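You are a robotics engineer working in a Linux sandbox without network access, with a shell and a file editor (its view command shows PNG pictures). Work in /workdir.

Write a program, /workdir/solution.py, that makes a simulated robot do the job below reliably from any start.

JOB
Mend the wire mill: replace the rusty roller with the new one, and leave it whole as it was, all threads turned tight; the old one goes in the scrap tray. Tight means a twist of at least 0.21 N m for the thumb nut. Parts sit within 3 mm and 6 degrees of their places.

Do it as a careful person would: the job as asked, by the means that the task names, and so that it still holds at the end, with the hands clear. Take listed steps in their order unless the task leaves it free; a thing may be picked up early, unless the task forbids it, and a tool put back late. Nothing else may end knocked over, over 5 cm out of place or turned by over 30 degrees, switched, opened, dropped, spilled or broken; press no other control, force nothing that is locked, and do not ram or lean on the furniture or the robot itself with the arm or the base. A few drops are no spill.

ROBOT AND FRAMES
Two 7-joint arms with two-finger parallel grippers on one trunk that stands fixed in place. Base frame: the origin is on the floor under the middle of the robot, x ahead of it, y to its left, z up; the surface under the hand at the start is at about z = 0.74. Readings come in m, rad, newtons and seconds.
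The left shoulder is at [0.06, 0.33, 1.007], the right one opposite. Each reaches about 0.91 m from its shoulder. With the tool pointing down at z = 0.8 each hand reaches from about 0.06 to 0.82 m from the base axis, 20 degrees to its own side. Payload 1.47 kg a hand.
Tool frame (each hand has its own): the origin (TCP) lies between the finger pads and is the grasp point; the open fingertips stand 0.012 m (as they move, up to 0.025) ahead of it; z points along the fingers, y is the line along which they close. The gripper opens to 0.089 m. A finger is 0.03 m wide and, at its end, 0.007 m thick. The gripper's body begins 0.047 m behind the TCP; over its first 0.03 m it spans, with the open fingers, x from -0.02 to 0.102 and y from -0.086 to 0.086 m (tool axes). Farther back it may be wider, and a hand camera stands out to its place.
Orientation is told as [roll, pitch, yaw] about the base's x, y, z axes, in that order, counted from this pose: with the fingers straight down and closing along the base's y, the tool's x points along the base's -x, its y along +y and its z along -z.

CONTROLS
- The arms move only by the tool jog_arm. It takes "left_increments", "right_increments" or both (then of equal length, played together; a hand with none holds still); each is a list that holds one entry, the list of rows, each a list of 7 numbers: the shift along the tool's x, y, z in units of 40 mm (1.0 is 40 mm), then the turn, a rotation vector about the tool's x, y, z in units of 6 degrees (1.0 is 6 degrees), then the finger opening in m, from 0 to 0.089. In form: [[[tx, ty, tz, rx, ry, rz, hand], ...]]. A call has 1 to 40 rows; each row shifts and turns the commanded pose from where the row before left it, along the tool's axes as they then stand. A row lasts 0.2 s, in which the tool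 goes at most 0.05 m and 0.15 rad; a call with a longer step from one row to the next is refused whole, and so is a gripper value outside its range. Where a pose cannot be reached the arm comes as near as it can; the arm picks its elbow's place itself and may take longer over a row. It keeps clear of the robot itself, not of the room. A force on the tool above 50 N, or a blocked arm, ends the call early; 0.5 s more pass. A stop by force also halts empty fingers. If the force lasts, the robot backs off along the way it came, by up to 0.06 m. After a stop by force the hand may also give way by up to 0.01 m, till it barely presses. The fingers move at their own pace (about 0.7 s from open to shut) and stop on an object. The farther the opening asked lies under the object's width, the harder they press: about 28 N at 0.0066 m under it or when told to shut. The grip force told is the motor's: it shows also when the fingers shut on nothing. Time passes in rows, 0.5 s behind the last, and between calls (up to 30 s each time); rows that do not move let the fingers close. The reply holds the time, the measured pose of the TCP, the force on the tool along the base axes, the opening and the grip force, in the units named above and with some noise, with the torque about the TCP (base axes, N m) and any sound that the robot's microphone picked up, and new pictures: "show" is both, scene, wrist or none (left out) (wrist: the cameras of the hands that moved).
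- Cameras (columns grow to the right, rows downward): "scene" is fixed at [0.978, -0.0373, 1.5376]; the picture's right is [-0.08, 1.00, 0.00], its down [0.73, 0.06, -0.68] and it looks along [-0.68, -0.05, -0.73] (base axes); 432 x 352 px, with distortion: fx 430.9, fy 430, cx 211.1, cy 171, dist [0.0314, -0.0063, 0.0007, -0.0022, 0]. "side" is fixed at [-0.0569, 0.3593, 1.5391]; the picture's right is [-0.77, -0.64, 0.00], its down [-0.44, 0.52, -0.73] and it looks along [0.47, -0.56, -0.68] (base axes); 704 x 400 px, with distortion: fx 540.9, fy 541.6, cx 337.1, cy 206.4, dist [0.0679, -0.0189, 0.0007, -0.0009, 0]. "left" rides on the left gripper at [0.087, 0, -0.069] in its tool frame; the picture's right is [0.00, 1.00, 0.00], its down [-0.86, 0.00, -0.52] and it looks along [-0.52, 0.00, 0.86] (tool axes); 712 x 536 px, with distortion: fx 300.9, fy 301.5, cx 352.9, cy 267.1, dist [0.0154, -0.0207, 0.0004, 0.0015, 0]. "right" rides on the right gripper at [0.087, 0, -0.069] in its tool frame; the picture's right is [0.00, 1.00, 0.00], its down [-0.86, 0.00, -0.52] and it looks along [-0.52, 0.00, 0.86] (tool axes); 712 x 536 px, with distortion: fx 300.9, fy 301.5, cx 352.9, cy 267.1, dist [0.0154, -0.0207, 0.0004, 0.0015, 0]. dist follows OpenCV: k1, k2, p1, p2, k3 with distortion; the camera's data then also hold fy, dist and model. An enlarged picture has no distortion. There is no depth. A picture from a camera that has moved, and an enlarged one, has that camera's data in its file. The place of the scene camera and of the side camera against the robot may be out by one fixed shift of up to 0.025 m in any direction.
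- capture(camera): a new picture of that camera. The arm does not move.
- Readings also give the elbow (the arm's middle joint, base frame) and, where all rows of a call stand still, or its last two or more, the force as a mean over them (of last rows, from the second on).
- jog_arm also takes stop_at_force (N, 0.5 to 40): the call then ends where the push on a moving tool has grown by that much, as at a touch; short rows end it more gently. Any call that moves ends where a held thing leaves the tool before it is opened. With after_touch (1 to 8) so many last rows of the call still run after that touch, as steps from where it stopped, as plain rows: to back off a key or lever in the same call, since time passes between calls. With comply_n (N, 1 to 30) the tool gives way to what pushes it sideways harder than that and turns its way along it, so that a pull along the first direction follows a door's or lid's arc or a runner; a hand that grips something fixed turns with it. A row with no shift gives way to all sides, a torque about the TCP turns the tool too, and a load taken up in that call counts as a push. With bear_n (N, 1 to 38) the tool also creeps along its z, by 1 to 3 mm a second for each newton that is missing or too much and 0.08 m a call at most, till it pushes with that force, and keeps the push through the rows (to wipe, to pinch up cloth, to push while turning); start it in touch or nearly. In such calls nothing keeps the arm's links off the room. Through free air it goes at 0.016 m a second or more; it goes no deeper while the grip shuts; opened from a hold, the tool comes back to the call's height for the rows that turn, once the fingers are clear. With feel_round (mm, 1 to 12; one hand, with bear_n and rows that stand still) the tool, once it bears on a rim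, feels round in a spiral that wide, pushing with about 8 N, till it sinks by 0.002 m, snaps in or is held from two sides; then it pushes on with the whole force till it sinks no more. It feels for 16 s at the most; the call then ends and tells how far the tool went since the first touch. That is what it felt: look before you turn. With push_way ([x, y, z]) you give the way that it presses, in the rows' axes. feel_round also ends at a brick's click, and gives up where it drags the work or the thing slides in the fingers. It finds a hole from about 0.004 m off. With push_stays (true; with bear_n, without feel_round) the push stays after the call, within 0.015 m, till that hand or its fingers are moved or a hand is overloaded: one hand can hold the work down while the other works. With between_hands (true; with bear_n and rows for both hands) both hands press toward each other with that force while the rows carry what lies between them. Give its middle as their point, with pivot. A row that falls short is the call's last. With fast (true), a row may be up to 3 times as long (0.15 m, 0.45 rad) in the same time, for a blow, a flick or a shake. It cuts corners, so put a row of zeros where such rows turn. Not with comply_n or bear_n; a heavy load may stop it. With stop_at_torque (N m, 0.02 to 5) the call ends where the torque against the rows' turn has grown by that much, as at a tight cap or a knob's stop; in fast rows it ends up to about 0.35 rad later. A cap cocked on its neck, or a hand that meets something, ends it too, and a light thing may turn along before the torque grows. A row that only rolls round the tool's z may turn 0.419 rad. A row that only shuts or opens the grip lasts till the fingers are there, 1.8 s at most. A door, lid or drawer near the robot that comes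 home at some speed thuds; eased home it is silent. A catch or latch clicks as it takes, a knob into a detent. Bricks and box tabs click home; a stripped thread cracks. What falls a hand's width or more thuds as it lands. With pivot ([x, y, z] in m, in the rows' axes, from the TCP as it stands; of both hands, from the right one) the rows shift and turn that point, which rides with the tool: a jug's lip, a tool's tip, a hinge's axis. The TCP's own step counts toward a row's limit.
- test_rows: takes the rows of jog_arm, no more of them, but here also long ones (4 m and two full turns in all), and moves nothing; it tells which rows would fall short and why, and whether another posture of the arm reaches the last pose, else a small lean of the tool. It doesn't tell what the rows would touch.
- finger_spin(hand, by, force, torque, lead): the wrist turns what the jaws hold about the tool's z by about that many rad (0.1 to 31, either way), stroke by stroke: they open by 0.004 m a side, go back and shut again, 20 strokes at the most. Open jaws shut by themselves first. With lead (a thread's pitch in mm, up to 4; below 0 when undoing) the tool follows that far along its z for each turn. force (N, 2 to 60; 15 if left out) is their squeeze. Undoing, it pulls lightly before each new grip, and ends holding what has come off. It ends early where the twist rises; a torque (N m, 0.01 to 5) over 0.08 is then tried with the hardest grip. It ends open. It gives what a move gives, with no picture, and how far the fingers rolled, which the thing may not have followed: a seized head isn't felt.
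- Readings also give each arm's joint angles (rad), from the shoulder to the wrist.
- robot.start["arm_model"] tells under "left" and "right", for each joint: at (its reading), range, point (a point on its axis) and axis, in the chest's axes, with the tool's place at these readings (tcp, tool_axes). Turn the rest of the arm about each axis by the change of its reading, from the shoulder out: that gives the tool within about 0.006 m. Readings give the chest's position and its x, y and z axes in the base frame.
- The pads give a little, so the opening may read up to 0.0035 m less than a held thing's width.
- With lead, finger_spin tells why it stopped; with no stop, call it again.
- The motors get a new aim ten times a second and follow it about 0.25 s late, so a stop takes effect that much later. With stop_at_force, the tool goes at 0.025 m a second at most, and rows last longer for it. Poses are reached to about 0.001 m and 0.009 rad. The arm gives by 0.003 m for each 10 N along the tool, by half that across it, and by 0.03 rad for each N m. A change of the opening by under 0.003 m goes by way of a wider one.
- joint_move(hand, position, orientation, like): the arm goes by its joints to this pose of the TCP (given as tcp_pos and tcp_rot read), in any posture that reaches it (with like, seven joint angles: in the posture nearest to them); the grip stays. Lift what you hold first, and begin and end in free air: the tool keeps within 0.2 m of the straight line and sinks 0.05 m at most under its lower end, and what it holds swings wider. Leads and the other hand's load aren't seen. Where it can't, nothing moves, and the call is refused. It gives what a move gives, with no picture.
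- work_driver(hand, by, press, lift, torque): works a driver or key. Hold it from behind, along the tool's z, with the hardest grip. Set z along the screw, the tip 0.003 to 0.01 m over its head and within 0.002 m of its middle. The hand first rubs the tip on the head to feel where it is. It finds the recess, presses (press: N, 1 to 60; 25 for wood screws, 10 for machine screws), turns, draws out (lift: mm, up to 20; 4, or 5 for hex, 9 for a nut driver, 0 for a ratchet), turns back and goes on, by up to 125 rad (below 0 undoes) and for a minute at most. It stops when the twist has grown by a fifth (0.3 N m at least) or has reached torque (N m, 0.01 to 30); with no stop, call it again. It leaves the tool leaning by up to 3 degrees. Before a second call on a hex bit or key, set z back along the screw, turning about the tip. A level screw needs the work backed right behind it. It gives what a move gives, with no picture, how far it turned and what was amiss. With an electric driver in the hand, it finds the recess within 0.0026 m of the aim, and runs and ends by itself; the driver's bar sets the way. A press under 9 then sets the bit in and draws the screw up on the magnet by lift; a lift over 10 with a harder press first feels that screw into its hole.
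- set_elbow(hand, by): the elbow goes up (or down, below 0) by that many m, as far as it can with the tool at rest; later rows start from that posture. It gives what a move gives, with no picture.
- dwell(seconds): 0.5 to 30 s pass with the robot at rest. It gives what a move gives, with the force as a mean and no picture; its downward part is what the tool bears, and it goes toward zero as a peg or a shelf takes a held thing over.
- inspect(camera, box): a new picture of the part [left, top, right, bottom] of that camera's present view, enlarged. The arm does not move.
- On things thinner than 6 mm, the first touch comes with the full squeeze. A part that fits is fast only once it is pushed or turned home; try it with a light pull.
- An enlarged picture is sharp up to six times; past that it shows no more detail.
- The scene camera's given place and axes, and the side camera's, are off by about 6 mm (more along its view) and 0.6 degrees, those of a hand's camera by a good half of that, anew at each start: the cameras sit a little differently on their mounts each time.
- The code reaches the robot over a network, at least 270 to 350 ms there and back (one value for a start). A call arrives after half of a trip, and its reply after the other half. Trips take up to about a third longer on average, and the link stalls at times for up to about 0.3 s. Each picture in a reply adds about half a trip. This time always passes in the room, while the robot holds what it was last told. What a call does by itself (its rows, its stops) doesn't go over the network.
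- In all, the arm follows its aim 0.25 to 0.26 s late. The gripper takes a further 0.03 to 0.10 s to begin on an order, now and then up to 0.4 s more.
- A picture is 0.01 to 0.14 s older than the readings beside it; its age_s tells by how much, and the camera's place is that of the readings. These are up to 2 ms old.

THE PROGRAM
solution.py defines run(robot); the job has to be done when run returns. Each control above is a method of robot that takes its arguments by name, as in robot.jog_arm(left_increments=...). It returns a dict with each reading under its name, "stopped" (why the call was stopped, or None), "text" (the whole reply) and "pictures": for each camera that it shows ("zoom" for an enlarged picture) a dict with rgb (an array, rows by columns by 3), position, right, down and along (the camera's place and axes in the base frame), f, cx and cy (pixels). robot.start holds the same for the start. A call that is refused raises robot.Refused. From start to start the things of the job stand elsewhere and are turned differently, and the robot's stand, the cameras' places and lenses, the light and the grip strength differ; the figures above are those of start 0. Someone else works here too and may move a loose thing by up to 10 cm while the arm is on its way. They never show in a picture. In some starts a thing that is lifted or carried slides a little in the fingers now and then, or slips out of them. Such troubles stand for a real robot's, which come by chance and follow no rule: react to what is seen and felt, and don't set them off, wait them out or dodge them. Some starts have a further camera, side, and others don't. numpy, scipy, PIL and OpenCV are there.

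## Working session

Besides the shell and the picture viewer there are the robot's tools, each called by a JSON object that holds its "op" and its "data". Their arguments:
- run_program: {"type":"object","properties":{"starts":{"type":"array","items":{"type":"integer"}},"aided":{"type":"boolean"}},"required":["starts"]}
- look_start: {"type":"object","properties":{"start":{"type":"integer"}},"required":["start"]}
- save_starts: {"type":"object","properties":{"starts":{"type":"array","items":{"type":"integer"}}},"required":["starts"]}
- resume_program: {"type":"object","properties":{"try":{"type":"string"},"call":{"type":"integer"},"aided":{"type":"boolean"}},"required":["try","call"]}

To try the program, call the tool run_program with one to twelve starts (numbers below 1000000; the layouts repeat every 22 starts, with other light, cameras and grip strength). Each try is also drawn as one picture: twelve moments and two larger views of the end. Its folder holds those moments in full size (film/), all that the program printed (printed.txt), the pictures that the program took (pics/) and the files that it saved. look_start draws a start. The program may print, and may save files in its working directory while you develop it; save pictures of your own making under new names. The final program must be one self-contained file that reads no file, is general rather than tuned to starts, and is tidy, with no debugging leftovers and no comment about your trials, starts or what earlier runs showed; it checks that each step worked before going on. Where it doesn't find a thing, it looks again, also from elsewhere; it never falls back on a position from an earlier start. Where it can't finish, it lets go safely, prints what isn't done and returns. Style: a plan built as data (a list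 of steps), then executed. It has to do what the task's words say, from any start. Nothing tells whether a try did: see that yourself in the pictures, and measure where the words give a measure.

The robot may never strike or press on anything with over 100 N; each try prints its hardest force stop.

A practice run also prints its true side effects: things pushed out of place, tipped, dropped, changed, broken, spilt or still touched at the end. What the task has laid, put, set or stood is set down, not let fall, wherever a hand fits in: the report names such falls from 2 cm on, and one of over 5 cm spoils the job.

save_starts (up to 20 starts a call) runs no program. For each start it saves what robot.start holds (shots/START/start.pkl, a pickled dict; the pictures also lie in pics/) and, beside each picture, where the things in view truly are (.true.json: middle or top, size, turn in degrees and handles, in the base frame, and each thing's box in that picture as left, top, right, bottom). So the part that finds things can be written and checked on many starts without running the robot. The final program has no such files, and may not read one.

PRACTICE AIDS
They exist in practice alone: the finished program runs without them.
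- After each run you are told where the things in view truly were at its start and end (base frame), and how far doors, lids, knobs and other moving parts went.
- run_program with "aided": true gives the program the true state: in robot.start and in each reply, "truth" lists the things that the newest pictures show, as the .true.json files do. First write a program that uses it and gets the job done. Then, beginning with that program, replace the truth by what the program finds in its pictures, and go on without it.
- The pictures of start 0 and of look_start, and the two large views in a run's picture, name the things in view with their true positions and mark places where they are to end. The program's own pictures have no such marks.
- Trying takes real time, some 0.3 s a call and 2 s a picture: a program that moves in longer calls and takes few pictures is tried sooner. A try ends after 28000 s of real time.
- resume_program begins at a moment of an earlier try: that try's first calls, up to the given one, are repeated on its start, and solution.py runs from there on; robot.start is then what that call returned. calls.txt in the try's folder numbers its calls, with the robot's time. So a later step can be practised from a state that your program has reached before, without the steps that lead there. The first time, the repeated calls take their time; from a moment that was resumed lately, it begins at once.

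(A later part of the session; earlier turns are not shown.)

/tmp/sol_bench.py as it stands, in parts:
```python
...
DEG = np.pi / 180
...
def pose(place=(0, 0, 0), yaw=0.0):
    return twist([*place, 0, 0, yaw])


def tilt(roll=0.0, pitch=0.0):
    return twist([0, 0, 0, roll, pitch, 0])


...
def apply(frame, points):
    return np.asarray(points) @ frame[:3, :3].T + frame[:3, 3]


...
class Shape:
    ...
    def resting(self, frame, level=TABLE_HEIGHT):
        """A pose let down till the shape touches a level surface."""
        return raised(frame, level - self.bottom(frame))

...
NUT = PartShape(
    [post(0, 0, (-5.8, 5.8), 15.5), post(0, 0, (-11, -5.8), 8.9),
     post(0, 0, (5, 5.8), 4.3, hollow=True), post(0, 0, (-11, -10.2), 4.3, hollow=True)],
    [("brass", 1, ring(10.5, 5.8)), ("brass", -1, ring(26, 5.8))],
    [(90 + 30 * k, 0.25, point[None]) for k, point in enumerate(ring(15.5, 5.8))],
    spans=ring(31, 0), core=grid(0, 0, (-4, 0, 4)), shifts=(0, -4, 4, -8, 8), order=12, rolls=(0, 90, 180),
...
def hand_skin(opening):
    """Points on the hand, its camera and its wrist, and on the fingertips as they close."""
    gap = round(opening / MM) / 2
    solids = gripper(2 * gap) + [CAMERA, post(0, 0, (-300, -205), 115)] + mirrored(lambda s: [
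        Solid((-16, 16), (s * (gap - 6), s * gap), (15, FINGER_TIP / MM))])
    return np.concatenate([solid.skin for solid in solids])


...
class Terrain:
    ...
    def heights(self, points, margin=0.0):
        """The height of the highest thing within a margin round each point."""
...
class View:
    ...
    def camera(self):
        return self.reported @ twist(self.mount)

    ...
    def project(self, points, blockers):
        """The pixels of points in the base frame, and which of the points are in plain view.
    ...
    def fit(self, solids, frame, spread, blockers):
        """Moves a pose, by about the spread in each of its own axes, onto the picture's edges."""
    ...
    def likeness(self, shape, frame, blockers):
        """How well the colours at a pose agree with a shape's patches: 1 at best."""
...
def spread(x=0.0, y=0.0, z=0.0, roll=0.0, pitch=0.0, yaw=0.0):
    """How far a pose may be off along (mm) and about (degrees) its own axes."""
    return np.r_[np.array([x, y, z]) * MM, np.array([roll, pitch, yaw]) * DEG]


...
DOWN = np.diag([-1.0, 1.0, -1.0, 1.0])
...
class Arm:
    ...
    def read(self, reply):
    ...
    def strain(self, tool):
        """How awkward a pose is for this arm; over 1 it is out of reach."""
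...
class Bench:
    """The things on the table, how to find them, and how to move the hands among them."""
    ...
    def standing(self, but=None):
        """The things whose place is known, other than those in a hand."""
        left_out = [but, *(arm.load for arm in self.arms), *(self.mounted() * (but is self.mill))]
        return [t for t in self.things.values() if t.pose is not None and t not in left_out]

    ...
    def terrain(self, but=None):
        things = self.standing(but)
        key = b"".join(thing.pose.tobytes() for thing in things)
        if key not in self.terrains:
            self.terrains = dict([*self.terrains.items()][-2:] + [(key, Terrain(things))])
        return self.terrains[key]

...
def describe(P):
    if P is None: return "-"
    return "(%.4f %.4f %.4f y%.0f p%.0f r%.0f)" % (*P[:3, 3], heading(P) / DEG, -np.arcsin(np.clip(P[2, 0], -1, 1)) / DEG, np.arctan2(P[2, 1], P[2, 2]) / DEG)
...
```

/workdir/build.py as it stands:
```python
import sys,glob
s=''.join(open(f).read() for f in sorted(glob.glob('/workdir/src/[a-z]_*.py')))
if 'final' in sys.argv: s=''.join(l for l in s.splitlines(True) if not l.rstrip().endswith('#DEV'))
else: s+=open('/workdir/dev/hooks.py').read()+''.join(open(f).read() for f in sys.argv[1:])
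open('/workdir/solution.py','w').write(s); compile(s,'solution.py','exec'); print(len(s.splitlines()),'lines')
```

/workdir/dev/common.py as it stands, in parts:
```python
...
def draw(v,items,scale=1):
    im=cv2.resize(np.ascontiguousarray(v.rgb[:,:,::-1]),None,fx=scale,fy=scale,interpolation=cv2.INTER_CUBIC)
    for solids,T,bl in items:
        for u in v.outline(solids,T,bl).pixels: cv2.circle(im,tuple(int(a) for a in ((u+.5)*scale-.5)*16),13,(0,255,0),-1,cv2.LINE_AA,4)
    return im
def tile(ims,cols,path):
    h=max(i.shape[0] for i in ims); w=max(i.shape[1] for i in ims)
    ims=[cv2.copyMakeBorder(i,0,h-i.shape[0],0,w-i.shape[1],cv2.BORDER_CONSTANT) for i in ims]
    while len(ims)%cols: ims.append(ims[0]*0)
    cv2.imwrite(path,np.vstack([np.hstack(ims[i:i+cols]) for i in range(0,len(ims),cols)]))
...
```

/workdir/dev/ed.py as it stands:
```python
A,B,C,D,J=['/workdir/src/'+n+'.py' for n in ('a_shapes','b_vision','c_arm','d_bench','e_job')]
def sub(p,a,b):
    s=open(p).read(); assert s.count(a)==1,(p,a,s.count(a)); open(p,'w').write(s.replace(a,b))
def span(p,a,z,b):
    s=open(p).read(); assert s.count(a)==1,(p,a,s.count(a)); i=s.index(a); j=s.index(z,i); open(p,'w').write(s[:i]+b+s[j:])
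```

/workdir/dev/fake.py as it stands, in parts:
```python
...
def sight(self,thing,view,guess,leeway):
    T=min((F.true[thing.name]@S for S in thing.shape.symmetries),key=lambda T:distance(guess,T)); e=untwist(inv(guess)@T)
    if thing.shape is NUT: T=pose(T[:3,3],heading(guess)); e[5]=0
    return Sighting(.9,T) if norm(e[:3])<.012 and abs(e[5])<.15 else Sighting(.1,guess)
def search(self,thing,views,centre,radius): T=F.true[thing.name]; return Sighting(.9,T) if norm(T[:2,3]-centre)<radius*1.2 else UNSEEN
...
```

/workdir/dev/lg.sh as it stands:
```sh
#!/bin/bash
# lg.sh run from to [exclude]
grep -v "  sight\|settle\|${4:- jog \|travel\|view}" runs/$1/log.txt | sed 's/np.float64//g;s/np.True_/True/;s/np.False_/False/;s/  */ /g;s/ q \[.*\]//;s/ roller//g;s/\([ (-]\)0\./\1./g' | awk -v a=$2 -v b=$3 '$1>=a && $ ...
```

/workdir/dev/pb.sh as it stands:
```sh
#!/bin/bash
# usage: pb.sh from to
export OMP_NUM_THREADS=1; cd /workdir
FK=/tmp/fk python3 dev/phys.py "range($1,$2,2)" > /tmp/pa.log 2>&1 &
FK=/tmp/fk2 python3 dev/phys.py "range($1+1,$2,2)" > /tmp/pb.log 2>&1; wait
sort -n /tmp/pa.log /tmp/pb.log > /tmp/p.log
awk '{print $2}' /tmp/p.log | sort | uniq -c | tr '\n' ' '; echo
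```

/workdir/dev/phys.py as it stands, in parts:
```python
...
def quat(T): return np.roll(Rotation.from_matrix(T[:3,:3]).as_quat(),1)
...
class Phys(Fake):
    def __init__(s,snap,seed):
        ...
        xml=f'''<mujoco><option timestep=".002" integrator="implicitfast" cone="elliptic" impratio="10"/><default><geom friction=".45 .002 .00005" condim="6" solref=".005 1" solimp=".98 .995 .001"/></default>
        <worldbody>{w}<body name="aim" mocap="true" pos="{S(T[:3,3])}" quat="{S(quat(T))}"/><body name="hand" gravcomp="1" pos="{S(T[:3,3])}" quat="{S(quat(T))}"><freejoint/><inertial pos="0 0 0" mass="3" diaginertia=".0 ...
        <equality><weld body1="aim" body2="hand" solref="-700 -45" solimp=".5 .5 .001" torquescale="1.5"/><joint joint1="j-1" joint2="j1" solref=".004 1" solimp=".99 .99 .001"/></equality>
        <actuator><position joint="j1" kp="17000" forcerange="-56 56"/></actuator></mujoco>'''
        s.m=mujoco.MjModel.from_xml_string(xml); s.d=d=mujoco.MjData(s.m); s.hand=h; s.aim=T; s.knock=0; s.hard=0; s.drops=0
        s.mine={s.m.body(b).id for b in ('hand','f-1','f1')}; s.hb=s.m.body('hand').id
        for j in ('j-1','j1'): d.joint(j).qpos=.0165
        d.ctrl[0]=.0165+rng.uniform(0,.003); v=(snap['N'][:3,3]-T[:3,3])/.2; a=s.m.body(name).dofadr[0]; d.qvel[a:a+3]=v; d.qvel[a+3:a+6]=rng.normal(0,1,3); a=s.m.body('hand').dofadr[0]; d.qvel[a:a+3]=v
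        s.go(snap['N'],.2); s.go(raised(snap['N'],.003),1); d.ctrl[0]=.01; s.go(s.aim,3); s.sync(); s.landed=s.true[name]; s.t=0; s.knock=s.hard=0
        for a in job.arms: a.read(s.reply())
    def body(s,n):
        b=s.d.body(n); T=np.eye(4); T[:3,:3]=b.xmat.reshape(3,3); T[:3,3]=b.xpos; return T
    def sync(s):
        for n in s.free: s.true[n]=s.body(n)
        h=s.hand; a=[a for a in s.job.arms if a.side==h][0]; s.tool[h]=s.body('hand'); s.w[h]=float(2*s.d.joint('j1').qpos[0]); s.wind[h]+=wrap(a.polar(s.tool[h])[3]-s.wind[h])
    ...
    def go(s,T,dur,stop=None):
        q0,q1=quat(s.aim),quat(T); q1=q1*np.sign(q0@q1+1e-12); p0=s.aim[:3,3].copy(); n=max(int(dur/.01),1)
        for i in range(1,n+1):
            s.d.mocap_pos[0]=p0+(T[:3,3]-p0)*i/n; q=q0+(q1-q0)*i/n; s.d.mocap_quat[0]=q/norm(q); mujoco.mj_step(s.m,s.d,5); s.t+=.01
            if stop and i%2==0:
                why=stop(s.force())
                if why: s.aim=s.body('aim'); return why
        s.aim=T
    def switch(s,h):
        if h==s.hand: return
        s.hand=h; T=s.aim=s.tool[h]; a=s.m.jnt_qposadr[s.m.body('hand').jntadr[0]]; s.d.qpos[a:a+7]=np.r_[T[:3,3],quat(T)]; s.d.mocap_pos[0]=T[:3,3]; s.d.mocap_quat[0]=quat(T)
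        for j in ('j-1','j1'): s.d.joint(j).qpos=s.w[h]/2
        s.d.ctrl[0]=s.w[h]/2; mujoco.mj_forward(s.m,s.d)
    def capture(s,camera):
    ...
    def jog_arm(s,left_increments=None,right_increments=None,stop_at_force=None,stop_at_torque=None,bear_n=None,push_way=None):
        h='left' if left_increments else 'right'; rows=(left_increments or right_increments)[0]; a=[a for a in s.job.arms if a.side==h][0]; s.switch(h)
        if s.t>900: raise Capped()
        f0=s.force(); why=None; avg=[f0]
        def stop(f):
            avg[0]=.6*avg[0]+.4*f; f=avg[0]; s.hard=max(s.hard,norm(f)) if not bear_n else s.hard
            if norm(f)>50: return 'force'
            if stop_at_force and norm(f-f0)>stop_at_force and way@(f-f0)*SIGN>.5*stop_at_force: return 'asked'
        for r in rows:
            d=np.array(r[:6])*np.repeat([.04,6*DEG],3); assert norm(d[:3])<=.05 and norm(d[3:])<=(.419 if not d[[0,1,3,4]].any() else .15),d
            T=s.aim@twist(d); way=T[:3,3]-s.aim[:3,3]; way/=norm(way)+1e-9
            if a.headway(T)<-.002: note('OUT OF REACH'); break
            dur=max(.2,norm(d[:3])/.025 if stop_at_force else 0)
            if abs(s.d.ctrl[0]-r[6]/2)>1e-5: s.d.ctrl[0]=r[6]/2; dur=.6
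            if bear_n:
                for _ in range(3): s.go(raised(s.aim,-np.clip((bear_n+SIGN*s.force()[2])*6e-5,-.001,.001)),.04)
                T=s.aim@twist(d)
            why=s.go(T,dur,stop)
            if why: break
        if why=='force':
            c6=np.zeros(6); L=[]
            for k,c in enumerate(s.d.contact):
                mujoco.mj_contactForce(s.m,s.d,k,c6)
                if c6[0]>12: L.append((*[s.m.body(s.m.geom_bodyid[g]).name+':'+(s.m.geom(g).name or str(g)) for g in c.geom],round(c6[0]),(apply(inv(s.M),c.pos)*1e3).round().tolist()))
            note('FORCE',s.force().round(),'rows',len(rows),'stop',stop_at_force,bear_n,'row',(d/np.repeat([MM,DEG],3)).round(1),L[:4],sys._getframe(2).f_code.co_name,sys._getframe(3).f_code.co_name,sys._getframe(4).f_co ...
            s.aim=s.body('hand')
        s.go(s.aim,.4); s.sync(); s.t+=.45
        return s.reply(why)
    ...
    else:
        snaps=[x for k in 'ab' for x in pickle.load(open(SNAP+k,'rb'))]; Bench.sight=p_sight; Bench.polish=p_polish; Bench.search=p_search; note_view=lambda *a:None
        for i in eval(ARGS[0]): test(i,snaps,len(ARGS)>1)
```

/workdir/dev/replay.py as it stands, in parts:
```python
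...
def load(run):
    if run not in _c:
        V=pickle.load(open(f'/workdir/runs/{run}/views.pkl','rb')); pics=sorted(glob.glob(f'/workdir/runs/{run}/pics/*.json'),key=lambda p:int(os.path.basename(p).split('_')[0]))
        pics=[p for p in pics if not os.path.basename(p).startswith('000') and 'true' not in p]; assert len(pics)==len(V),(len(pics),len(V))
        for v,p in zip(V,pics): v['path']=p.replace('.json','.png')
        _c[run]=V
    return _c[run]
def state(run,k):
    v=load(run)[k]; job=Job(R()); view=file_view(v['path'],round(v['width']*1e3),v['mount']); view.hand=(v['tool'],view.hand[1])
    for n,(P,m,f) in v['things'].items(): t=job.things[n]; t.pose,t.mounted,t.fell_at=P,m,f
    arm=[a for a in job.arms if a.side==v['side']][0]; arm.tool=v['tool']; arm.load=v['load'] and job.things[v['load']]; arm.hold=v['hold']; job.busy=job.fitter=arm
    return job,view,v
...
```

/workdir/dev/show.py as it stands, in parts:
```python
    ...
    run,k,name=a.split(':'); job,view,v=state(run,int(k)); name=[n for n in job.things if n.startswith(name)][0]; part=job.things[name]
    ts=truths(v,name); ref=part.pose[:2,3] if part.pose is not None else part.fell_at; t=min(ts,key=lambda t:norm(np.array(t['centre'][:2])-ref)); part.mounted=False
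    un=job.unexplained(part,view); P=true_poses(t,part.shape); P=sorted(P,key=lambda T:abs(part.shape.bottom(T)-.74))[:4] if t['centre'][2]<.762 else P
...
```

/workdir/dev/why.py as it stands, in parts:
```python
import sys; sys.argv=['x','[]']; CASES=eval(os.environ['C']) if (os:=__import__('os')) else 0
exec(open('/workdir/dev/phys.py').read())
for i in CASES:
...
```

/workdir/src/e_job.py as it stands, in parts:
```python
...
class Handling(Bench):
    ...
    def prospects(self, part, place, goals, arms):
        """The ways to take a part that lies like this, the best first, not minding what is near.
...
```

```bash
cd /workdir && grep "leaflet" runs/024_start26/log.txt | head -3 | cut -c1-400; cat > /tmp/w4.py <<'E'
exec(open('/workdir/dev/replay.py').read())
run='024_start26'; k=len(load(run))-1; job,view,v=state(run,k); part=job.things['other nut']; part.pose=pose((.6092,.0924,.751))
for t in job.standing(): print(t.name,describe(inv(job.mill.pose)@t.pose))
ter=job.terrain(part); ways=job.prospects(part,part.pose,[],()); L=[]
for w in ways:
    tool=part.pose@w.grip
    if w.arm.strain(tool)<=1:
        p=apply(tool,hand_skin(.037)); h=p[:,2]-ter.heights(p,.002); L.append((round(h.min(),3),describe(inv(job.mill.pose)@tool@DOWN),(hand_skin(.037)[h.argmin()]*1e3).round(),(apply(inv(job.mill.pose),p[h.argmin()])*1e3).round()))
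for l in sorted(L,key=lambda l:-l[0])[:4]: print(*l)
ims=[cv2.resize(state(run,q)[1].rgb[:,:,::-1],None,fx=.7,fy=.7) for q in (0,1,2,3,k-2,k)]; tile(ims,3,'/workdir/v/a.png')
E
python3 /tmp/w4.py
```

```text
  16.8 #4       truth wire mill leaflet (0.783, 0.078, 0.873) -93.0 0
  28.7 #10 leaflet [(np.float64(0.78), [0.0, 0.273, -0.088]), (np.float64(0.78), [0.0, 0.273, -0.088]), (np.float64(0.75), [0.0, 0.267, -0.088]), (np.float64(0.75), [0.0, 0.267, -0.088]), (np.float64(0.49), [-0.14, 0.28, -0.088]), (np.float64(0.41), [0.02, 0.233, -0.263])]
mill (0.0000 0.0000 0.0000 y-0 p0 r-0)
scrap tray (0.2230 -0.1353 -0.0000 y180 p-0 r-0)
leaflet (-0.0004 0.2664 0.0000 y-4 p0 r0)
new roller (-0.1148 -0.1194 0.0153 y-37 p0 r0)
rusty roller (0.0000 0.0000 0.0752 y-0 p0 r-0)
grooved roller (0.0000 -0.0000 0.1056 y-0 p0 r-0)
bridge (0.0000 0.0000 0.1305 y-0 p0 r-0)
crank-side nut (-0.0119 0.0867 0.0110 y115 p-0 r0)
other nut (-0.0112 0.0893 0.0110 y90 p-0 r0)
-0.012 (-0.0006 0.0954 0.0289 y-150 p-15 r-0) [  3. -12.  25.] [-10. 105.   4.]
-0.012 (-0.0218 0.0954 0.0289 y-30 p-15 r0) [  3. -12.  25.] [-25.  83.   4.]
-0.012 (-0.0218 0.0954 0.0289 y150 p15 r-0) [ -3. -12.  25.] [-13. 105.   4.]
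-0.012 (-0.0006 0.0954 0.0289 y-150 p-15 r-0) [  3. -12.  25.] [-10. 105.   4.]
```

View /workdir/v/a.png

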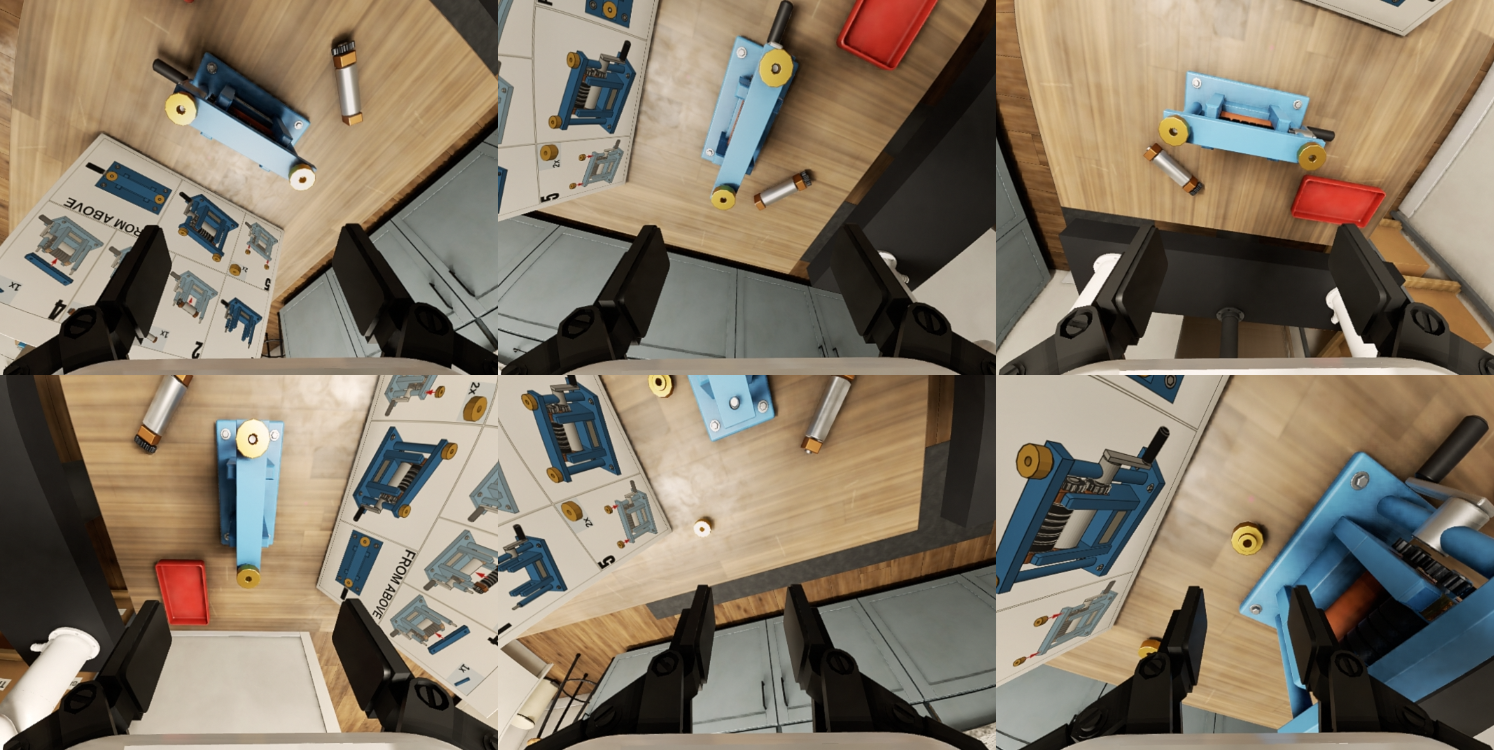

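```bash
cd /workdir && dev/lg.sh 024_start26 139 180 | head -14; grep " view " runs/024_start26/log.txt | awk '$1>139 {printf "%s:%s ",$1,$5}'; sed -i "s/part.pose\[:2,3\] if part.pose is not None else part.fell_at/part.pose[:2,3] if part.pose is not None else part.fell_at; ref=np.array(eval(os.environ.get('AT','ref')))/" dev/show.py; AT="(.639,.302)" python3 dev/show.py 024_start26:9:other; cp v/a.png v/b.png; python3 dev/show.py 024_start26:11:crank 024_start26:10:crank; python3 -c "
import cv2,numpy as np
a=cv2.imread('/workdir/v/a.png'); b=cv2.imread('/workdir/v/b.png')[:,:760]; cv2.imwrite('/workdir/v/a.png',cv2.resize(np.hstack([a,b]),None,fx=.65,fy=.65))"
```

```text
 139.8 #50 TROUBLE unscrew the crank-side nut the crank-side nut slipped out of the left hand
 139.8 #50 ===== unscrew the crank-side nut
 142.8 #52 search crank-side nut .00 -
 153.0 #55 truth grooved (.52, .076, .846) -90.0 0
 153.0 #55 truth thumb nut (.608, .093, .748) -33.0 180
 153.0 #55 truth rusty (.52, .076, .815) -90.0 0
 153.0 #55 fallen crank-side nut still .43 free .43 (.5010 -.0366 .7552 y13 p-0 r90) (.5008 -.0366 .7552 y13 p-0 r89)
 153.0 #55 search crank-side nut .84 (.6066 .0930 .7510 y25 p0 r-0)
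 153.0 #55 ===== unscrew the other nut
 174.3 #65 stroke other nut turned -5.16 height 1.03 False
153.0:4 265.0:5 282.3:6 295.2:7 Traceback (most recent call last):
  File "/workdir/dev/show.py", line 5, in <module>
    run,k,name=a.split(':'); job,view,v=state(run,int(k)); name=[n for n in job.things if n.startswith(name)][0]; part=job.things[name]
                                        ~~~~~^^^^^^^^^^^^
  File "<string>", line 21, in state
IndexError: list index out of range
Traceback (most recent call last):
  File "/workdir/dev/show.py", line 5, in <module>
    run,k,name=a.split(':'); job,view,v=state(run,int(k)); name=[n for n in job.things if n.startswith(name)][0]; part=job.things[name]
                                        ~~~~~^^^^^^^^^^^^
  File "<string>", line 21, in state
IndexError: list index out of range
```

View /workdir/v/a.png

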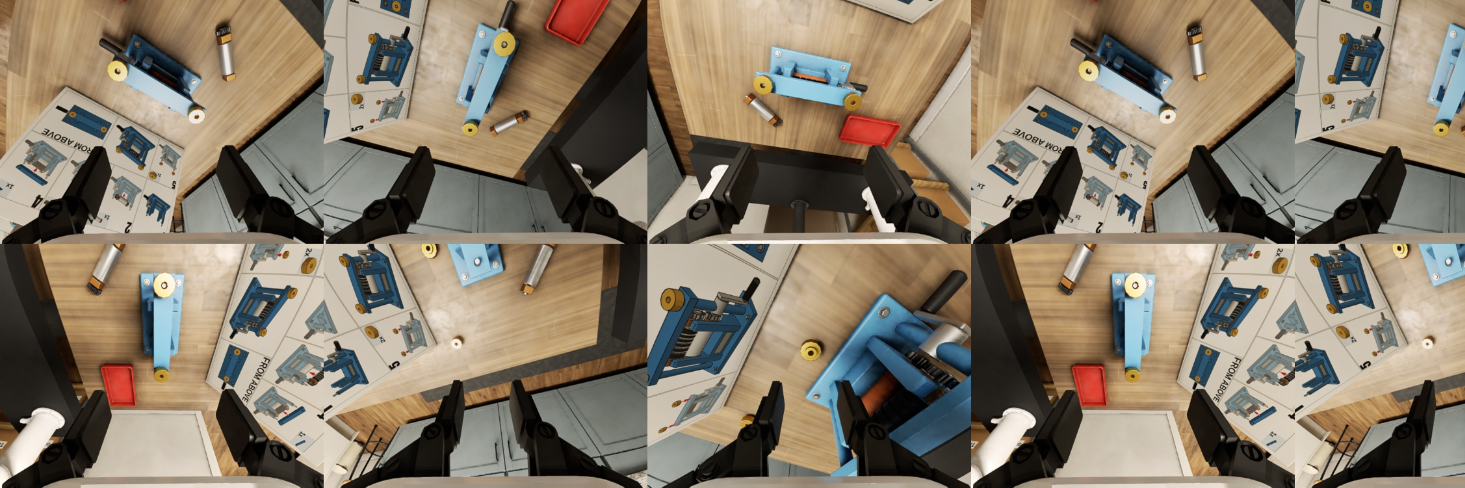

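```bash
cd /workdir && cat > /tmp/w5.py <<'E'
exec(open('/workdir/dev/replay.py').read())
ims=[]
for k,c in ((4,(.608,.093)),(6,(.608,.093)),(7,(.608,.093)),(5,(.639,.302))):
    job,view,v=state('024_start26',k); part=job.things['other nut']; job.things['crank-side nut'].pose=None; part.fell_at=np.array(c); part.mounted=False; part.pose=None; fs=[]
    for r in (0,180):
        f=job.sight(part,view,NUT.resting(pose((*c,.75))@tilt(r*DEG)),spread(7,7,1)); fs.append(f); print(k,r,'%.2f'%f.score,'edges %.2f col %.2f'%(view.fit(NUT.solids,f.pose,spread(.3,.3,.3),[]).score,view.likeness(NUT,f.pose,[])),describe(f.pose))
    p=view.project(np.array([(*c,.75)]),[])[0][0]; sc=120/(.03*300/norm(view.camera[:3,3]-(*c,.75)))
    for it in ([],[(NUT.solids,fs[0].pose,[])],[(NUT.solids,fs[1].pose,[])]): ims.append(cv2.getRectSubPix(draw(view,it,sc),(240,240),tuple(map(float,(p+.5)*sc))))
tile(ims,6,'/workdir/v/a.png')
E
OMP_NUM_THREADS=1 python3 /tmp/w5.py
```

```text
4 0 0.80 edges 0.66 col 0.70 (0.6069 0.0931 0.7510 y-0 p0 r-0)
4 180 0.54 edges 0.39 col 0.59 (0.6026 0.0894 0.7457 y-0 p-0 r-180)
6 0 0.88 edges 0.66 col 0.94 (0.6098 0.0937 0.7509 y0 p0 r0)
6 180 1.00 edges 0.77 col 0.93 (0.6080 0.0940 0.7458 y0 p0 r-180)
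7 0 0.85 edges 0.63 col 0.91 (0.6093 0.0927 0.7509 y0 p0 r0)
7 180 0.99 edges 0.75 col 0.92 (0.6083 0.0942 0.7458 y-0 p-0 r-180)
5 0 0.89 edges 0.75 col 0.53 (0.6390 0.3030 0.7510 y-0 p-0 r-0)
5 180 0.54 edges 0.32 col 0.90 (0.6324 0.2992 0.7457 y0 p-0 r-180)
```

View /workdir/v/a.png

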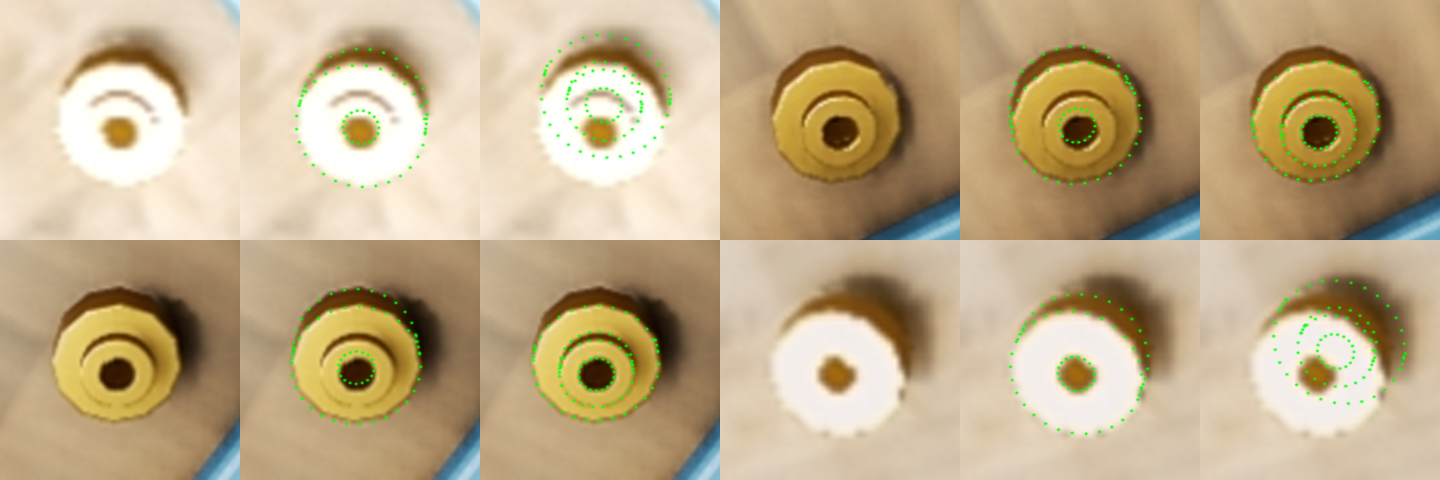

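```bash
cd /workdir && grep TROUBLE runs/024_start28/log.txt | cut -c1-120| head -5; t=$(grep -m1 TROUBLE runs/024_start28/log.txt | awk '{print $1}'); dev/lg.sh 024_start28 $(echo "$t-8"|bc) 520 | head -44
```

```text
 269.7 #108 TROUBLE unscrew the other nut the other nut slipped out of the left hand
 300.7 #116 TROUBLE unscrew the other nut the other nut is back in its seat
 342.6 #134 TROUBLE unscrew the other nut the other nut slipped out of the left hand
 471.2 #175 TROUBLE take out the grooved roller the grooved roller slipped out of the left hand
 857.7 #238 TROUBLE take out the grooved roller the grooved roller is not to be seenbash: bc: command not found
```

```bash
cd /workdir && for r in 23 25; do grep -v "  sight\|settle" runs/024_start$r/log.txt | grep -B5 "TROUBLE.*\(fell short\|stopped\)" | sed 's/np.float64//g;s/  */ /g;s/\([ (-]\)0\./\1./g' | cut -c1-330; done
```

```text
 199.2 #73 jog l 11 {'stop_at_force': 4} [0.6488, .2489, .7693] [ -.3 -31.1 135.1] F [0.2, .3, .3] Tz -.04 w .0294 25.5 q [ .27 1.13 -.04 .86 -.23 1.62 -.5 ] stopped in row 7 (left hand): the force on the tool changed by as much as was asked; the commanded pose now lies on the row's line, as far along as the tool got
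 199.2 #73 lowered True (.6425 .2550 .7541 y-135 p0 r-0) 3.1
 200.2 #74 jog l 1 [0.6486, .2489, .771] [ -.2 -31.1 134.6] F [-.3, 1.1, -.1] Tz .0 w .0294 25.2 q [ .27 1.12 -.04 .87 -.24 1.62 -.51] 
 201.5 #75 jog l 1 [0.6487, .2489, .771] [ -.2 -31.1 134.6] F [0.6, 1.0, .4] Tz .03 w .0407 .1 q [ .27 1.12 -.04 .87 -.24 1.62 -.51] 
 203.1 #76 jog l 5 [0.6614, .2335, .8056] [ -.1 -30.9 134.7] F [0.3, .9, -.8] Tz .02 w .0407 .0 q [ .29 1.33 -.08 .39 -.2 1.88 -.56] left hand out of reach, approached as far as the arm can: row 4 (row 4: the arm is stretched; short by .012 m and .0 rad)
 203.1 #76 TROUBLE unscrew the crank-side nut the left arm fell short of its aim
 379.6 #147 fallen rusty roller still .72 free .77 (.4392 .0623 .7552 y75 p0 r-0) (.4391 .0623 .7555 y75 p1 r0)
 385.4 #148 jog l 1 [0.4397, .062, .8701] [-.1 . 89.7] F [-.5, -.1, .5] Tz .03 w .0003 22.8 q [ .43 .11 .19 2.21 -.03 .82 -.94] 
 389.1 #149 jog l 14 {'stop_at_force': 5} [0.439, .0624, .8018] [ . -.1 90.3] F [-.1, .1, -.6] Tz -.02 w .0003 22.9 q [ .5 .25 .11 2.26 -.05 .64 -.92] 
 391.1 #150 jog l 8 {'stop_at_force': 3} [0.4394, .0618, .7946] [-.1 . 90.3] F [-.1, .5, -.1] Tz .0 w .0003 23.1 q [ .5 .27 .11 2.26 -.05 .62 -.91] stopped in row 6 (left hand): the force on the tool changed by as much as was asked; the commanded pose now lies on the row's line, as far along as the tool got
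 393.8 #151 jog l 10 {'push_way': [-.0, .0019999986666669333, .9999980000006667], 'bear_n': 18} [0.4428, .0454, .7948] [-1.1 .5 93.6] F [0.1, -.5, .7] Tz .03 w .0003 .1 q [ .53 .29 .11 2.23 -.06 .6 -.82] stops so far: 1, the hardest at 54 N | stopped in row 10 (left hand): the force on the tool passed its limit at 54 N (the read
 393.8 #151 TROUBLE lay the rusty roller in the scrap tray the left arm was stopped: stopped in row 10 (left hand): the force on the tool passed its limit at 54 N (the readings are from after the stop); the commanded pose is now the measured one
--
 442.9 #162 jog r 1 [0.4355, .0516, .8681] [ -.2 .2 -90.2] F [-.3, .8, .6] Tz -.02 w .0 20.2 q [ .78 .32 .01 1.92 . .9 -.78] stops so far: 1, the hardest at 54 N
 446.6 #163 jog r 14 {'stop_at_force': 5} [0.4353, .0532, .8001] [ .1 -.2 -90.2] F [-.1, .0, -.4] Tz -.02 w .0 21.0 q [ .78 .44 .02 1.96 -.02 .74 -.76] stops so far: 1, the hardest at 54 N
 448.5 #164 jog r 8 {'stop_at_force': 3} [0.4357, .0536, .7944] [ .2 -.1 -90.2] F [0.5, -.7, -.5] Tz .0 w .0 19.9 q [ .78 .46 .02 1.96 -.02 .72 -.76] stops so far: 1, the hardest at 54 N | stopped in row 6 (right hand): the force on the tool changed by as much as was asked; the commanded pose now lies on the row's line, as far a
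 451.3 #165 jog r 10 {'push_way': [0.001999998666666933, -.003999981333365867, .9999900000273332], 'bear_n': 18} [0.4396, .0121, .7944] [ 1.1 .7 -89.5] F [0.7, 7.3, 18.0] Tz .0 w .0 20.0 q [ .72 .38 .02 2.1 -.02 .64 -.83] stops so far: 1, the hardest at 54 N
 453.0 #166 jog r 4 [0.4353, .0033, .8552] [ . -.1 -90.1] F [0.1, -.3, -.6] Tz -.01 w .0 20.6 q [ .7 .25 .03 2.07 -.01 .82 -.83] stops so far: 1, the hardest at 54 N
 453.0 #166 TROUBLE lay the rusty roller in the scrap tray the right arm fell short of its aim
```

```bash
cd /workdir && dev/lg.sh 024_start25 340 500 | grep -v "fallen\|truth [^r]" | head -30; echo; dev/lg.sh 024_start28 262 480 | grep -v "stroke" | head -40
```

```text
 340.1 #139 DROPPED rusty [0.4957, .0151, .9328]
 343.5 #140 TROUBLE lay the rusty in the scrap tray the rusty slipped out of the left hand
 343.5 #140 ===== lay the rusty in the scrap tray
 346.6 #142 search rusty .00 -
 349.3 #144 truth rusty (.44, .067, .755) 75.0 180
 349.3 #144 search scrap tray .00 -
 349.3 #144 search bridge 1.02 (.4049 .0834 .7500 y-97 p-0 r0)
 349.3 #144 search rusty .79 (.4389 .0620 .7553 y76 p0 r0)
 349.3 #144 way rusty None
 349.3 #144 drag rusty left cost 1.47 (.4389 .0620 .7945 y90 p-0 r0) [-. -.05 . ]
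 393.8 #151 TROUBLE lay the rusty in the scrap tray the left arm was stopped: stopped in row 10 (left hand): the force on the tool passed its limit at 54 N (the readings are from after the s
 393.8 #151 ===== lay the rusty in the scrap tray
 398.3 #154 way rusty None
 398.3 #154 drag rusty right cost 1.78 (.4370 .0623 .7943 y-90 p-0 r5) [-. -.05 . ]
 421.8 #158 truth rusty (.438, .058, .755) 75.0 180
 421.8 #158 way rusty None
 421.8 #158 drag rusty right cost 2.98 (.4358 .0522 .7922 y-90 p-0 r0) [-. -.05 . ]
 453.0 #166 TROUBLE lay the rusty in the scrap tray the right arm fell short of its aim
 453.0 #166 ===== lay the rusty in the scrap tray
 457.3 #169 way rusty None
 457.3 #169 drag rusty left cost 2.88 (.4443 .0121 .7966 y180 p20 r0) [0. .05 . ]
 479.9 #173 truth rusty (.442, .016, .755) 76.0 180
 497.6 #181 truth rusty (.445, .06, .755) 80.0 180
 497.6 #181 way rusty None
 497.6 #181 drag rusty left cost 2.36 (.4492 .0565 .7975 y-165 p20 r0) [-. -.05 . ]

 266.2 #107 spot other nut (-.2300 .0850 .0110 y-15 p0 r0) (.5613 .3652 .7680 y-63 p0 r0)
 266.2 #107 DROPPED other nut [0.6061, .2216, .9297]
 269.7 #108 TROUBLE unscrew the other nut the other nut slipped out of the left hand
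 269.7 #108 ===== unscrew the other nut
 272.9 #110 search other nut .00 -
 282.9 #113 truth thumb nut (.609, .197, .893) 80.0 0
 282.9 #113 search new .56 (.5333 .0827 .7553 y-92 p0 r-0)
 282.9 #113 fallen other nut still .00 free 1.10 - (.6089 .1998 .8922 y44 p-12 r6)
 282.9 #113 fallen other nut still .49 free .52 (.6368 .2439 .7552 y-31 p0 r90) (.6374 .2387 .7666 y-28 p3 r48)
 282.9 #113 search other nut 1.10 (.6089 .1998 .8922 y44 p-12 r6)
 282.9 #113 way other nut ('left', 'cost 4.64', False, (.048), '(.6089 .1998 .9087 y-107 p-0 r-0)')
 300.7 #116 fallen other nut still .00 free 1.05 - (.6076 .1963 .8928 y-16 p-0 r-5)
 300.7 #116 TROUBLE unscrew the other nut the other nut is back in its seat
 300.7 #116 ===== unscrew the other nut
 338.6 #133 spot other nut (-.1550 -.0800 .0110 y-30 p0 r-0) (.4980 .1954 .7687 y-82 p-0 r-0)
 342.6 #134 TROUBLE unscrew the other nut the other nut slipped out of the left hand
 342.6 #134 ===== unscrew the other nut
 346.0 #136 search other nut .00 -
 354.2 #138 truth thumb nut (.366, .086, .755) 32.0 90
 354.2 #138 truth thumb nut (.55, .29, .748) 88.0 0
 354.2 #138 fallen other nut still .00 free .55 - (.7013 .2577 .8711 y25 p6 r174)
 354.2 #138 fallen other nut still .54 free .57 (.5399 .2826 .7552 y83 p-0 r90) (.5398 .2829 .7553 y83 p-0 r89)
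 354.2 #138 fallen other nut still .34 free .37 (.2288 .3194 .7552 y86 p0 r90) (.2324 .3308 .7582 y50 p-0 r38)
 354.2 #138 search other nut .55 (.7013 .2577 .8711 y25 p6 r174)
 371.1 #140 fallen other nut still .49 free .56 (.3667 .0845 .7553 y30 p0 r90) (.3675 .0904 .7544 y-114 p1 r28)
 371.1 #140 fallen other nut still .43 free .42 (.2508 .2067 .7553 y80 p0 r90) (.2511 .2073 .7552 y78 p1 r88)
 371.1 #140 fallen other nut still .36 free .37 (.2694 .1915 .7552 y134 p0 r90) (.2664 .1876 .7546 y168 p13 r126)
 371.1 #140 search other nut .56 (.3675 .0904 .7544 y-114 p1 r28)
 396.0 #144 fallen other nut still .53 free .66 (.5431 .2774 .7552 y132 p0 r90) (.5469 .2802 .7538 y43 p-3 r20)
 396.0 #144 search other nut .83 (.3683 .0839 .7552 y31 p-0 r90)
 396.0 #144 ===== lift off the bridge
 396.0 #144 way bridge ('left', 'cost 5.55', False, (.049), '(.6641 .1415 .8870 y135 p0 r0)')
 418.6 #148 way bridge ('left', 'cost 3.55', False, (.049), '(.6641 .1415 .8870 y135 p0 r0)')
 431.5 #155 spot bridge (-.1700 -.0950 .0100 y-45 p0 r-0) (.4767 .1949 .7666 y90 p0 r-0)
 435.7 #157 truth mill bridge (.476, .196, .79) -90.0 0
 435.7 #157 hold bridge .94 [ 1.025 .269 16.683 -.22 -.852 -179.965]
 442.1 #160 lowered True (.4772 .1952 .7505 y-90 p0 r0) .5
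 445.2 #163 truth mill bridge (.478, .195, .748) -90.0 0
 445.2 #163 ===== take out the grooved
 445.2 #163 way grooved ('left', 'cost 4.53', False, (.047), '(.6641 .1415 .8621 y135 p0 r0)')
```

```bash
cd /workdir && python3 - <<'E'
import glob,re
for f in sorted(glob.glob('runs/*/log.txt')):
    L=[l for l in open(f).read().split('\n')]
    J=[(i,l) for i,l in enumerate(L) if ' jog ' in l or 'DROPPED' in l]
    for k,(i,l) in enumerate(J):
        if 'left the tool' in l and 'DROPPED' not in J[k-1][1]:
            w=lambda l:float(re.search(r' w ([\d.]+)',l).group(1)) if ' w ' in l else 1
            j=k-1
            while j>0 and w(J[j-1][1])<.035: j-=1
            pos=lambda l:eval(re.search(r'(\[-?[\d.]+, -?[\d.]+, [\d.]+\]) \[',l).group(1))
            try: p0,p1=pos(J[j][1]),pos(l)
            except Exception: continue
            nm=next((x for x in L[i:i+4] if 'TROUBLE' in x),'').split(' the ')[-2:][0][:22]
            print(f[5:16],nm,'dt %.1f calls %d'%(float(l.split()[0])-float(J[j][1].split()[0]),k-j),'from z %.3f to z %.3f side %.3f'%(p0[2],p1[2],((p0[0]-p1[0])**2+(p0[1]-p1[1])**2)**.5),re.search(r'jog \w (\d+)',l).group(1),re.search(r'in row \d+',l).group(0))
E
```

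```text
015_start0/ crank-side nut slipped dt 18.9 calls 4 from z 0.911 to z 0.940 side 0.075 36 in row 24
015_start9/ crank-side nut slipped dt 12.6 calls 4 from z 0.911 to z 0.939 side 0.001 30 in row 1
016_start23 bridge slipped out of dt 119.3 calls 76 from z 0.766 to z 0.927 side 0.145 11 in row 5
016_start27 grooved roller slipped dt 5.3 calls 2 from z 0.772 to z 0.960 side 0.048 19 in row 9
016_start30 crank-side nut slipped dt 21.2 calls 4 from z 0.910 to z 0.929 side 0.155 36 in row 34
016_start30 grooved roller slipped dt 15.0 calls 3 from z 0.862 to z 0.821 side 0.178 25 in row 25
016_start30 new roller slipped out dt 5.2 calls 2 from z 0.771 to z 0.814 side 0.002 28 in row 1
016_start36 crank-side nut slipped dt 20.1 calls 7 from z 0.910 to z 0.967 side 0.007 4 in row 4
016_start36 bridge slipped out of dt 2.4 calls 1 from z 0.878 to z 0.968 side 0.070 6 in row 6
021_start0/ new roller slipped out dt 3.0 calls 1 from z 0.771 to z 0.948 side 0.053 18 in row 10
021_start3/ bridge slipped out of dt 5.3 calls 2 from z 0.888 to z 0.868 side 0.104 9 in row 8
024_start28 other nut slipped out  dt 8.9 calls 3 from z 0.911 to z 0.829 side 0.113 10 in row 10
024_start29 new roller slipped out dt 4.1 calls 1 from z 0.770 to z 0.810 side 0.015 10 in row 7
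```

```bash
cd /workdir && python3 - <<'E'
exec(open('/workdir/dev/ed.py').read())
P='/workdir/dev/phys.py'
sub(P,"s.go(s.aim,3); s.sync(); s.landed","""s.go(s.aim,3)
        if PLACE:
            L=job.things[name].shape.resting(M@pose((rng.uniform(-.2,-.15),rng.uniform(-.12,0),0),rng.uniform(0,7))@eval(PLACE[1]),.7402); a=s.m.jnt_qposadr[s.m.body(name).jntadr[0]]; d.qpos[a:a+7]=np.r_[L[:3,3],quat(L)]; d.qvel[:]=0; s.go(s.aim,1)
        s.sync(); s.landed""")
sub(P,"SIGN=1;","PLACE=os.environ.get('PLACE','').split(':') if 'PLACE' in os.environ else None\nSIGN=1;")
sub(P,"; Bench.sight=p_sight;","; snaps=[x for x in snaps if not PLACE or (PLACE[0] in x['held'][0] and x['step']>5 and (x['T'][2,3]>.85))]; Bench.sight=p_sight;")
E
python3 build.py; PLACE='roller:tilt(rng.choice([73,-73,85,-100])*DEG)' timeout 550 dev/pb.sh 0 12; cut -c1-150 /tmp/p.log
```

```text
2031 lines
     12 ok 
0 ok L15 s7 grooved (-221  -98  27) lean  18 t 67 parks 1 drags 0 hard 9 cpu 6
1 ok L20 s7 grooved (-180  -54  15) lean  78 t 91 parks 1 drags 0 hard 10 cpu 9
2 ok L15 s7 grooved (-142   20  23) lean   8 t 68 parks 1 drags 0 hard 9 cpu 8
3 ok L13 s7 grooved (-195  -29  15) lean  88 t 98 parks 1 drags 0 hard 21 cpu 9
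4 ok L11 s6 new rol (-189  -18  15) lean  85 t 69 parks 1 drags 0 hard 9 cpu 7
5 ok L9 s6 new rol (-162   27  15) lean  74 t 69 parks 1 drags 0 hard 9 cpu 7
6 ok L20 s6 new rol (-183  -39  15) lean  86 t 66 parks 1 drags 0 hard 10 cpu 6
7 ok L19 s7 grooved (-118    4  15) lean  79 t 128 parks 1 drags 2 hard 16 cpu 20
8 ok L11 s6 new rol (-181 -107  15) lean  80 t 66 parks 1 drags 0 hard 8 cpu 7
9 ok L18 s6 new rol (-148 -125  15) lean  74 t 68 parks 1 drags 0 hard 9 cpu 7
10 ok L13 s6 new rol (-163  -74  15) lean  89 t 88 parks 1 drags 0 hard 10 cpu 9 the left arm fell short of its aim
11 ok L4 s7 grooved (-199   -4  15) lean  75 t 61 parks 1 drags 0 hard 9 cpu 6
```

```bash
cd /workdir && python3 - <<'E'
exec(open('/workdir/dev/ed.py').read())
P='/workdir/dev/phys.py'
sub(P,"s.d.mocap_quat[0]=q/norm(q); mujoco.mj_step","s.d.mocap_quat[0]=q/norm(q)\n            if s.want is not None: s.d.ctrl[0]+=np.clip(s.want-s.d.ctrl[0],-.0005,.0005)\n            mujoco.mj_step")
sub(P,"    pics=0\n","    pics=0; want=None\n")
sub(P,"if abs(s.d.ctrl[0]-r[6]/2)>1e-5: s.d.ctrl[0]=r[6]/2; dur=.6","s.want=r[6]/2\n            if abs(s.d.ctrl[0]-r[6]/2)>1e-4 and not d.any(): dur=.7")
sub(P,"s.d.ctrl[0]=s.w[h]/2; mujoco","s.want=s.d.ctrl[0]=s.w[h]/2; mujoco")
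E
PLACE='roller:tilt(rng.choice([73,-73,85,-100])*DEG)' timeout 550 dev/pb.sh 0 12; cut -c1-150 /tmp/p.log
```

```text
     12 ok 
0 ok L15 s7 grooved (-221  -98  27) lean  18 t 67 parks 1 drags 0 hard 9 cpu 7
1 ok L20 s7 grooved (-180  -54  15) lean  78 t 403 parks 7 drags 0 hard 10 cpu 40
2 ok L15 s7 grooved (-142   20  23) lean   8 t 69 parks 1 drags 0 hard 9 cpu 8
3 ok L13 s7 grooved (-195  -29  15) lean  88 t 98 parks 1 drags 0 hard 10 cpu 9
4 ok L11 s6 new rol (-189  -18  15) lean  85 t 143 parks 4 drags 0 hard 10 cpu 16
5 ok L9 s6 new rol (-162   27  15) lean  74 t 289 parks 10 drags 0 hard 8 cpu 42 the # does not come to lie well
6 ok L20 s6 new rol (-183  -39  15) lean  86 t 67 parks 1 drags 0 hard 10 cpu 6
7 ok L19 s7 grooved (-118    4  15) lean  79 t 598 parks 21 drags 1 hard 10 cpu 84 the # does not come to lie well
8 ok L11 s6 new rol (-181 -107  15) lean  80 t 239 parks 8 drags 0 hard 10 cpu 31 the # does not come to lie well
9 ok L18 s6 new rol (-148 -125  15) lean  74 t 428 parks 15 drags 0 hard 10 cpu 71 the # does not come to lie well
10 ok L13 s6 new rol (-163  -74  15) lean  89 t 87 parks 1 drags 0 hard 10 cpu 15
11 ok L4 s7 grooved (-199   -4  15) lean  75 t 215 parks 7 drags 0 hard 10 cpu 33
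```

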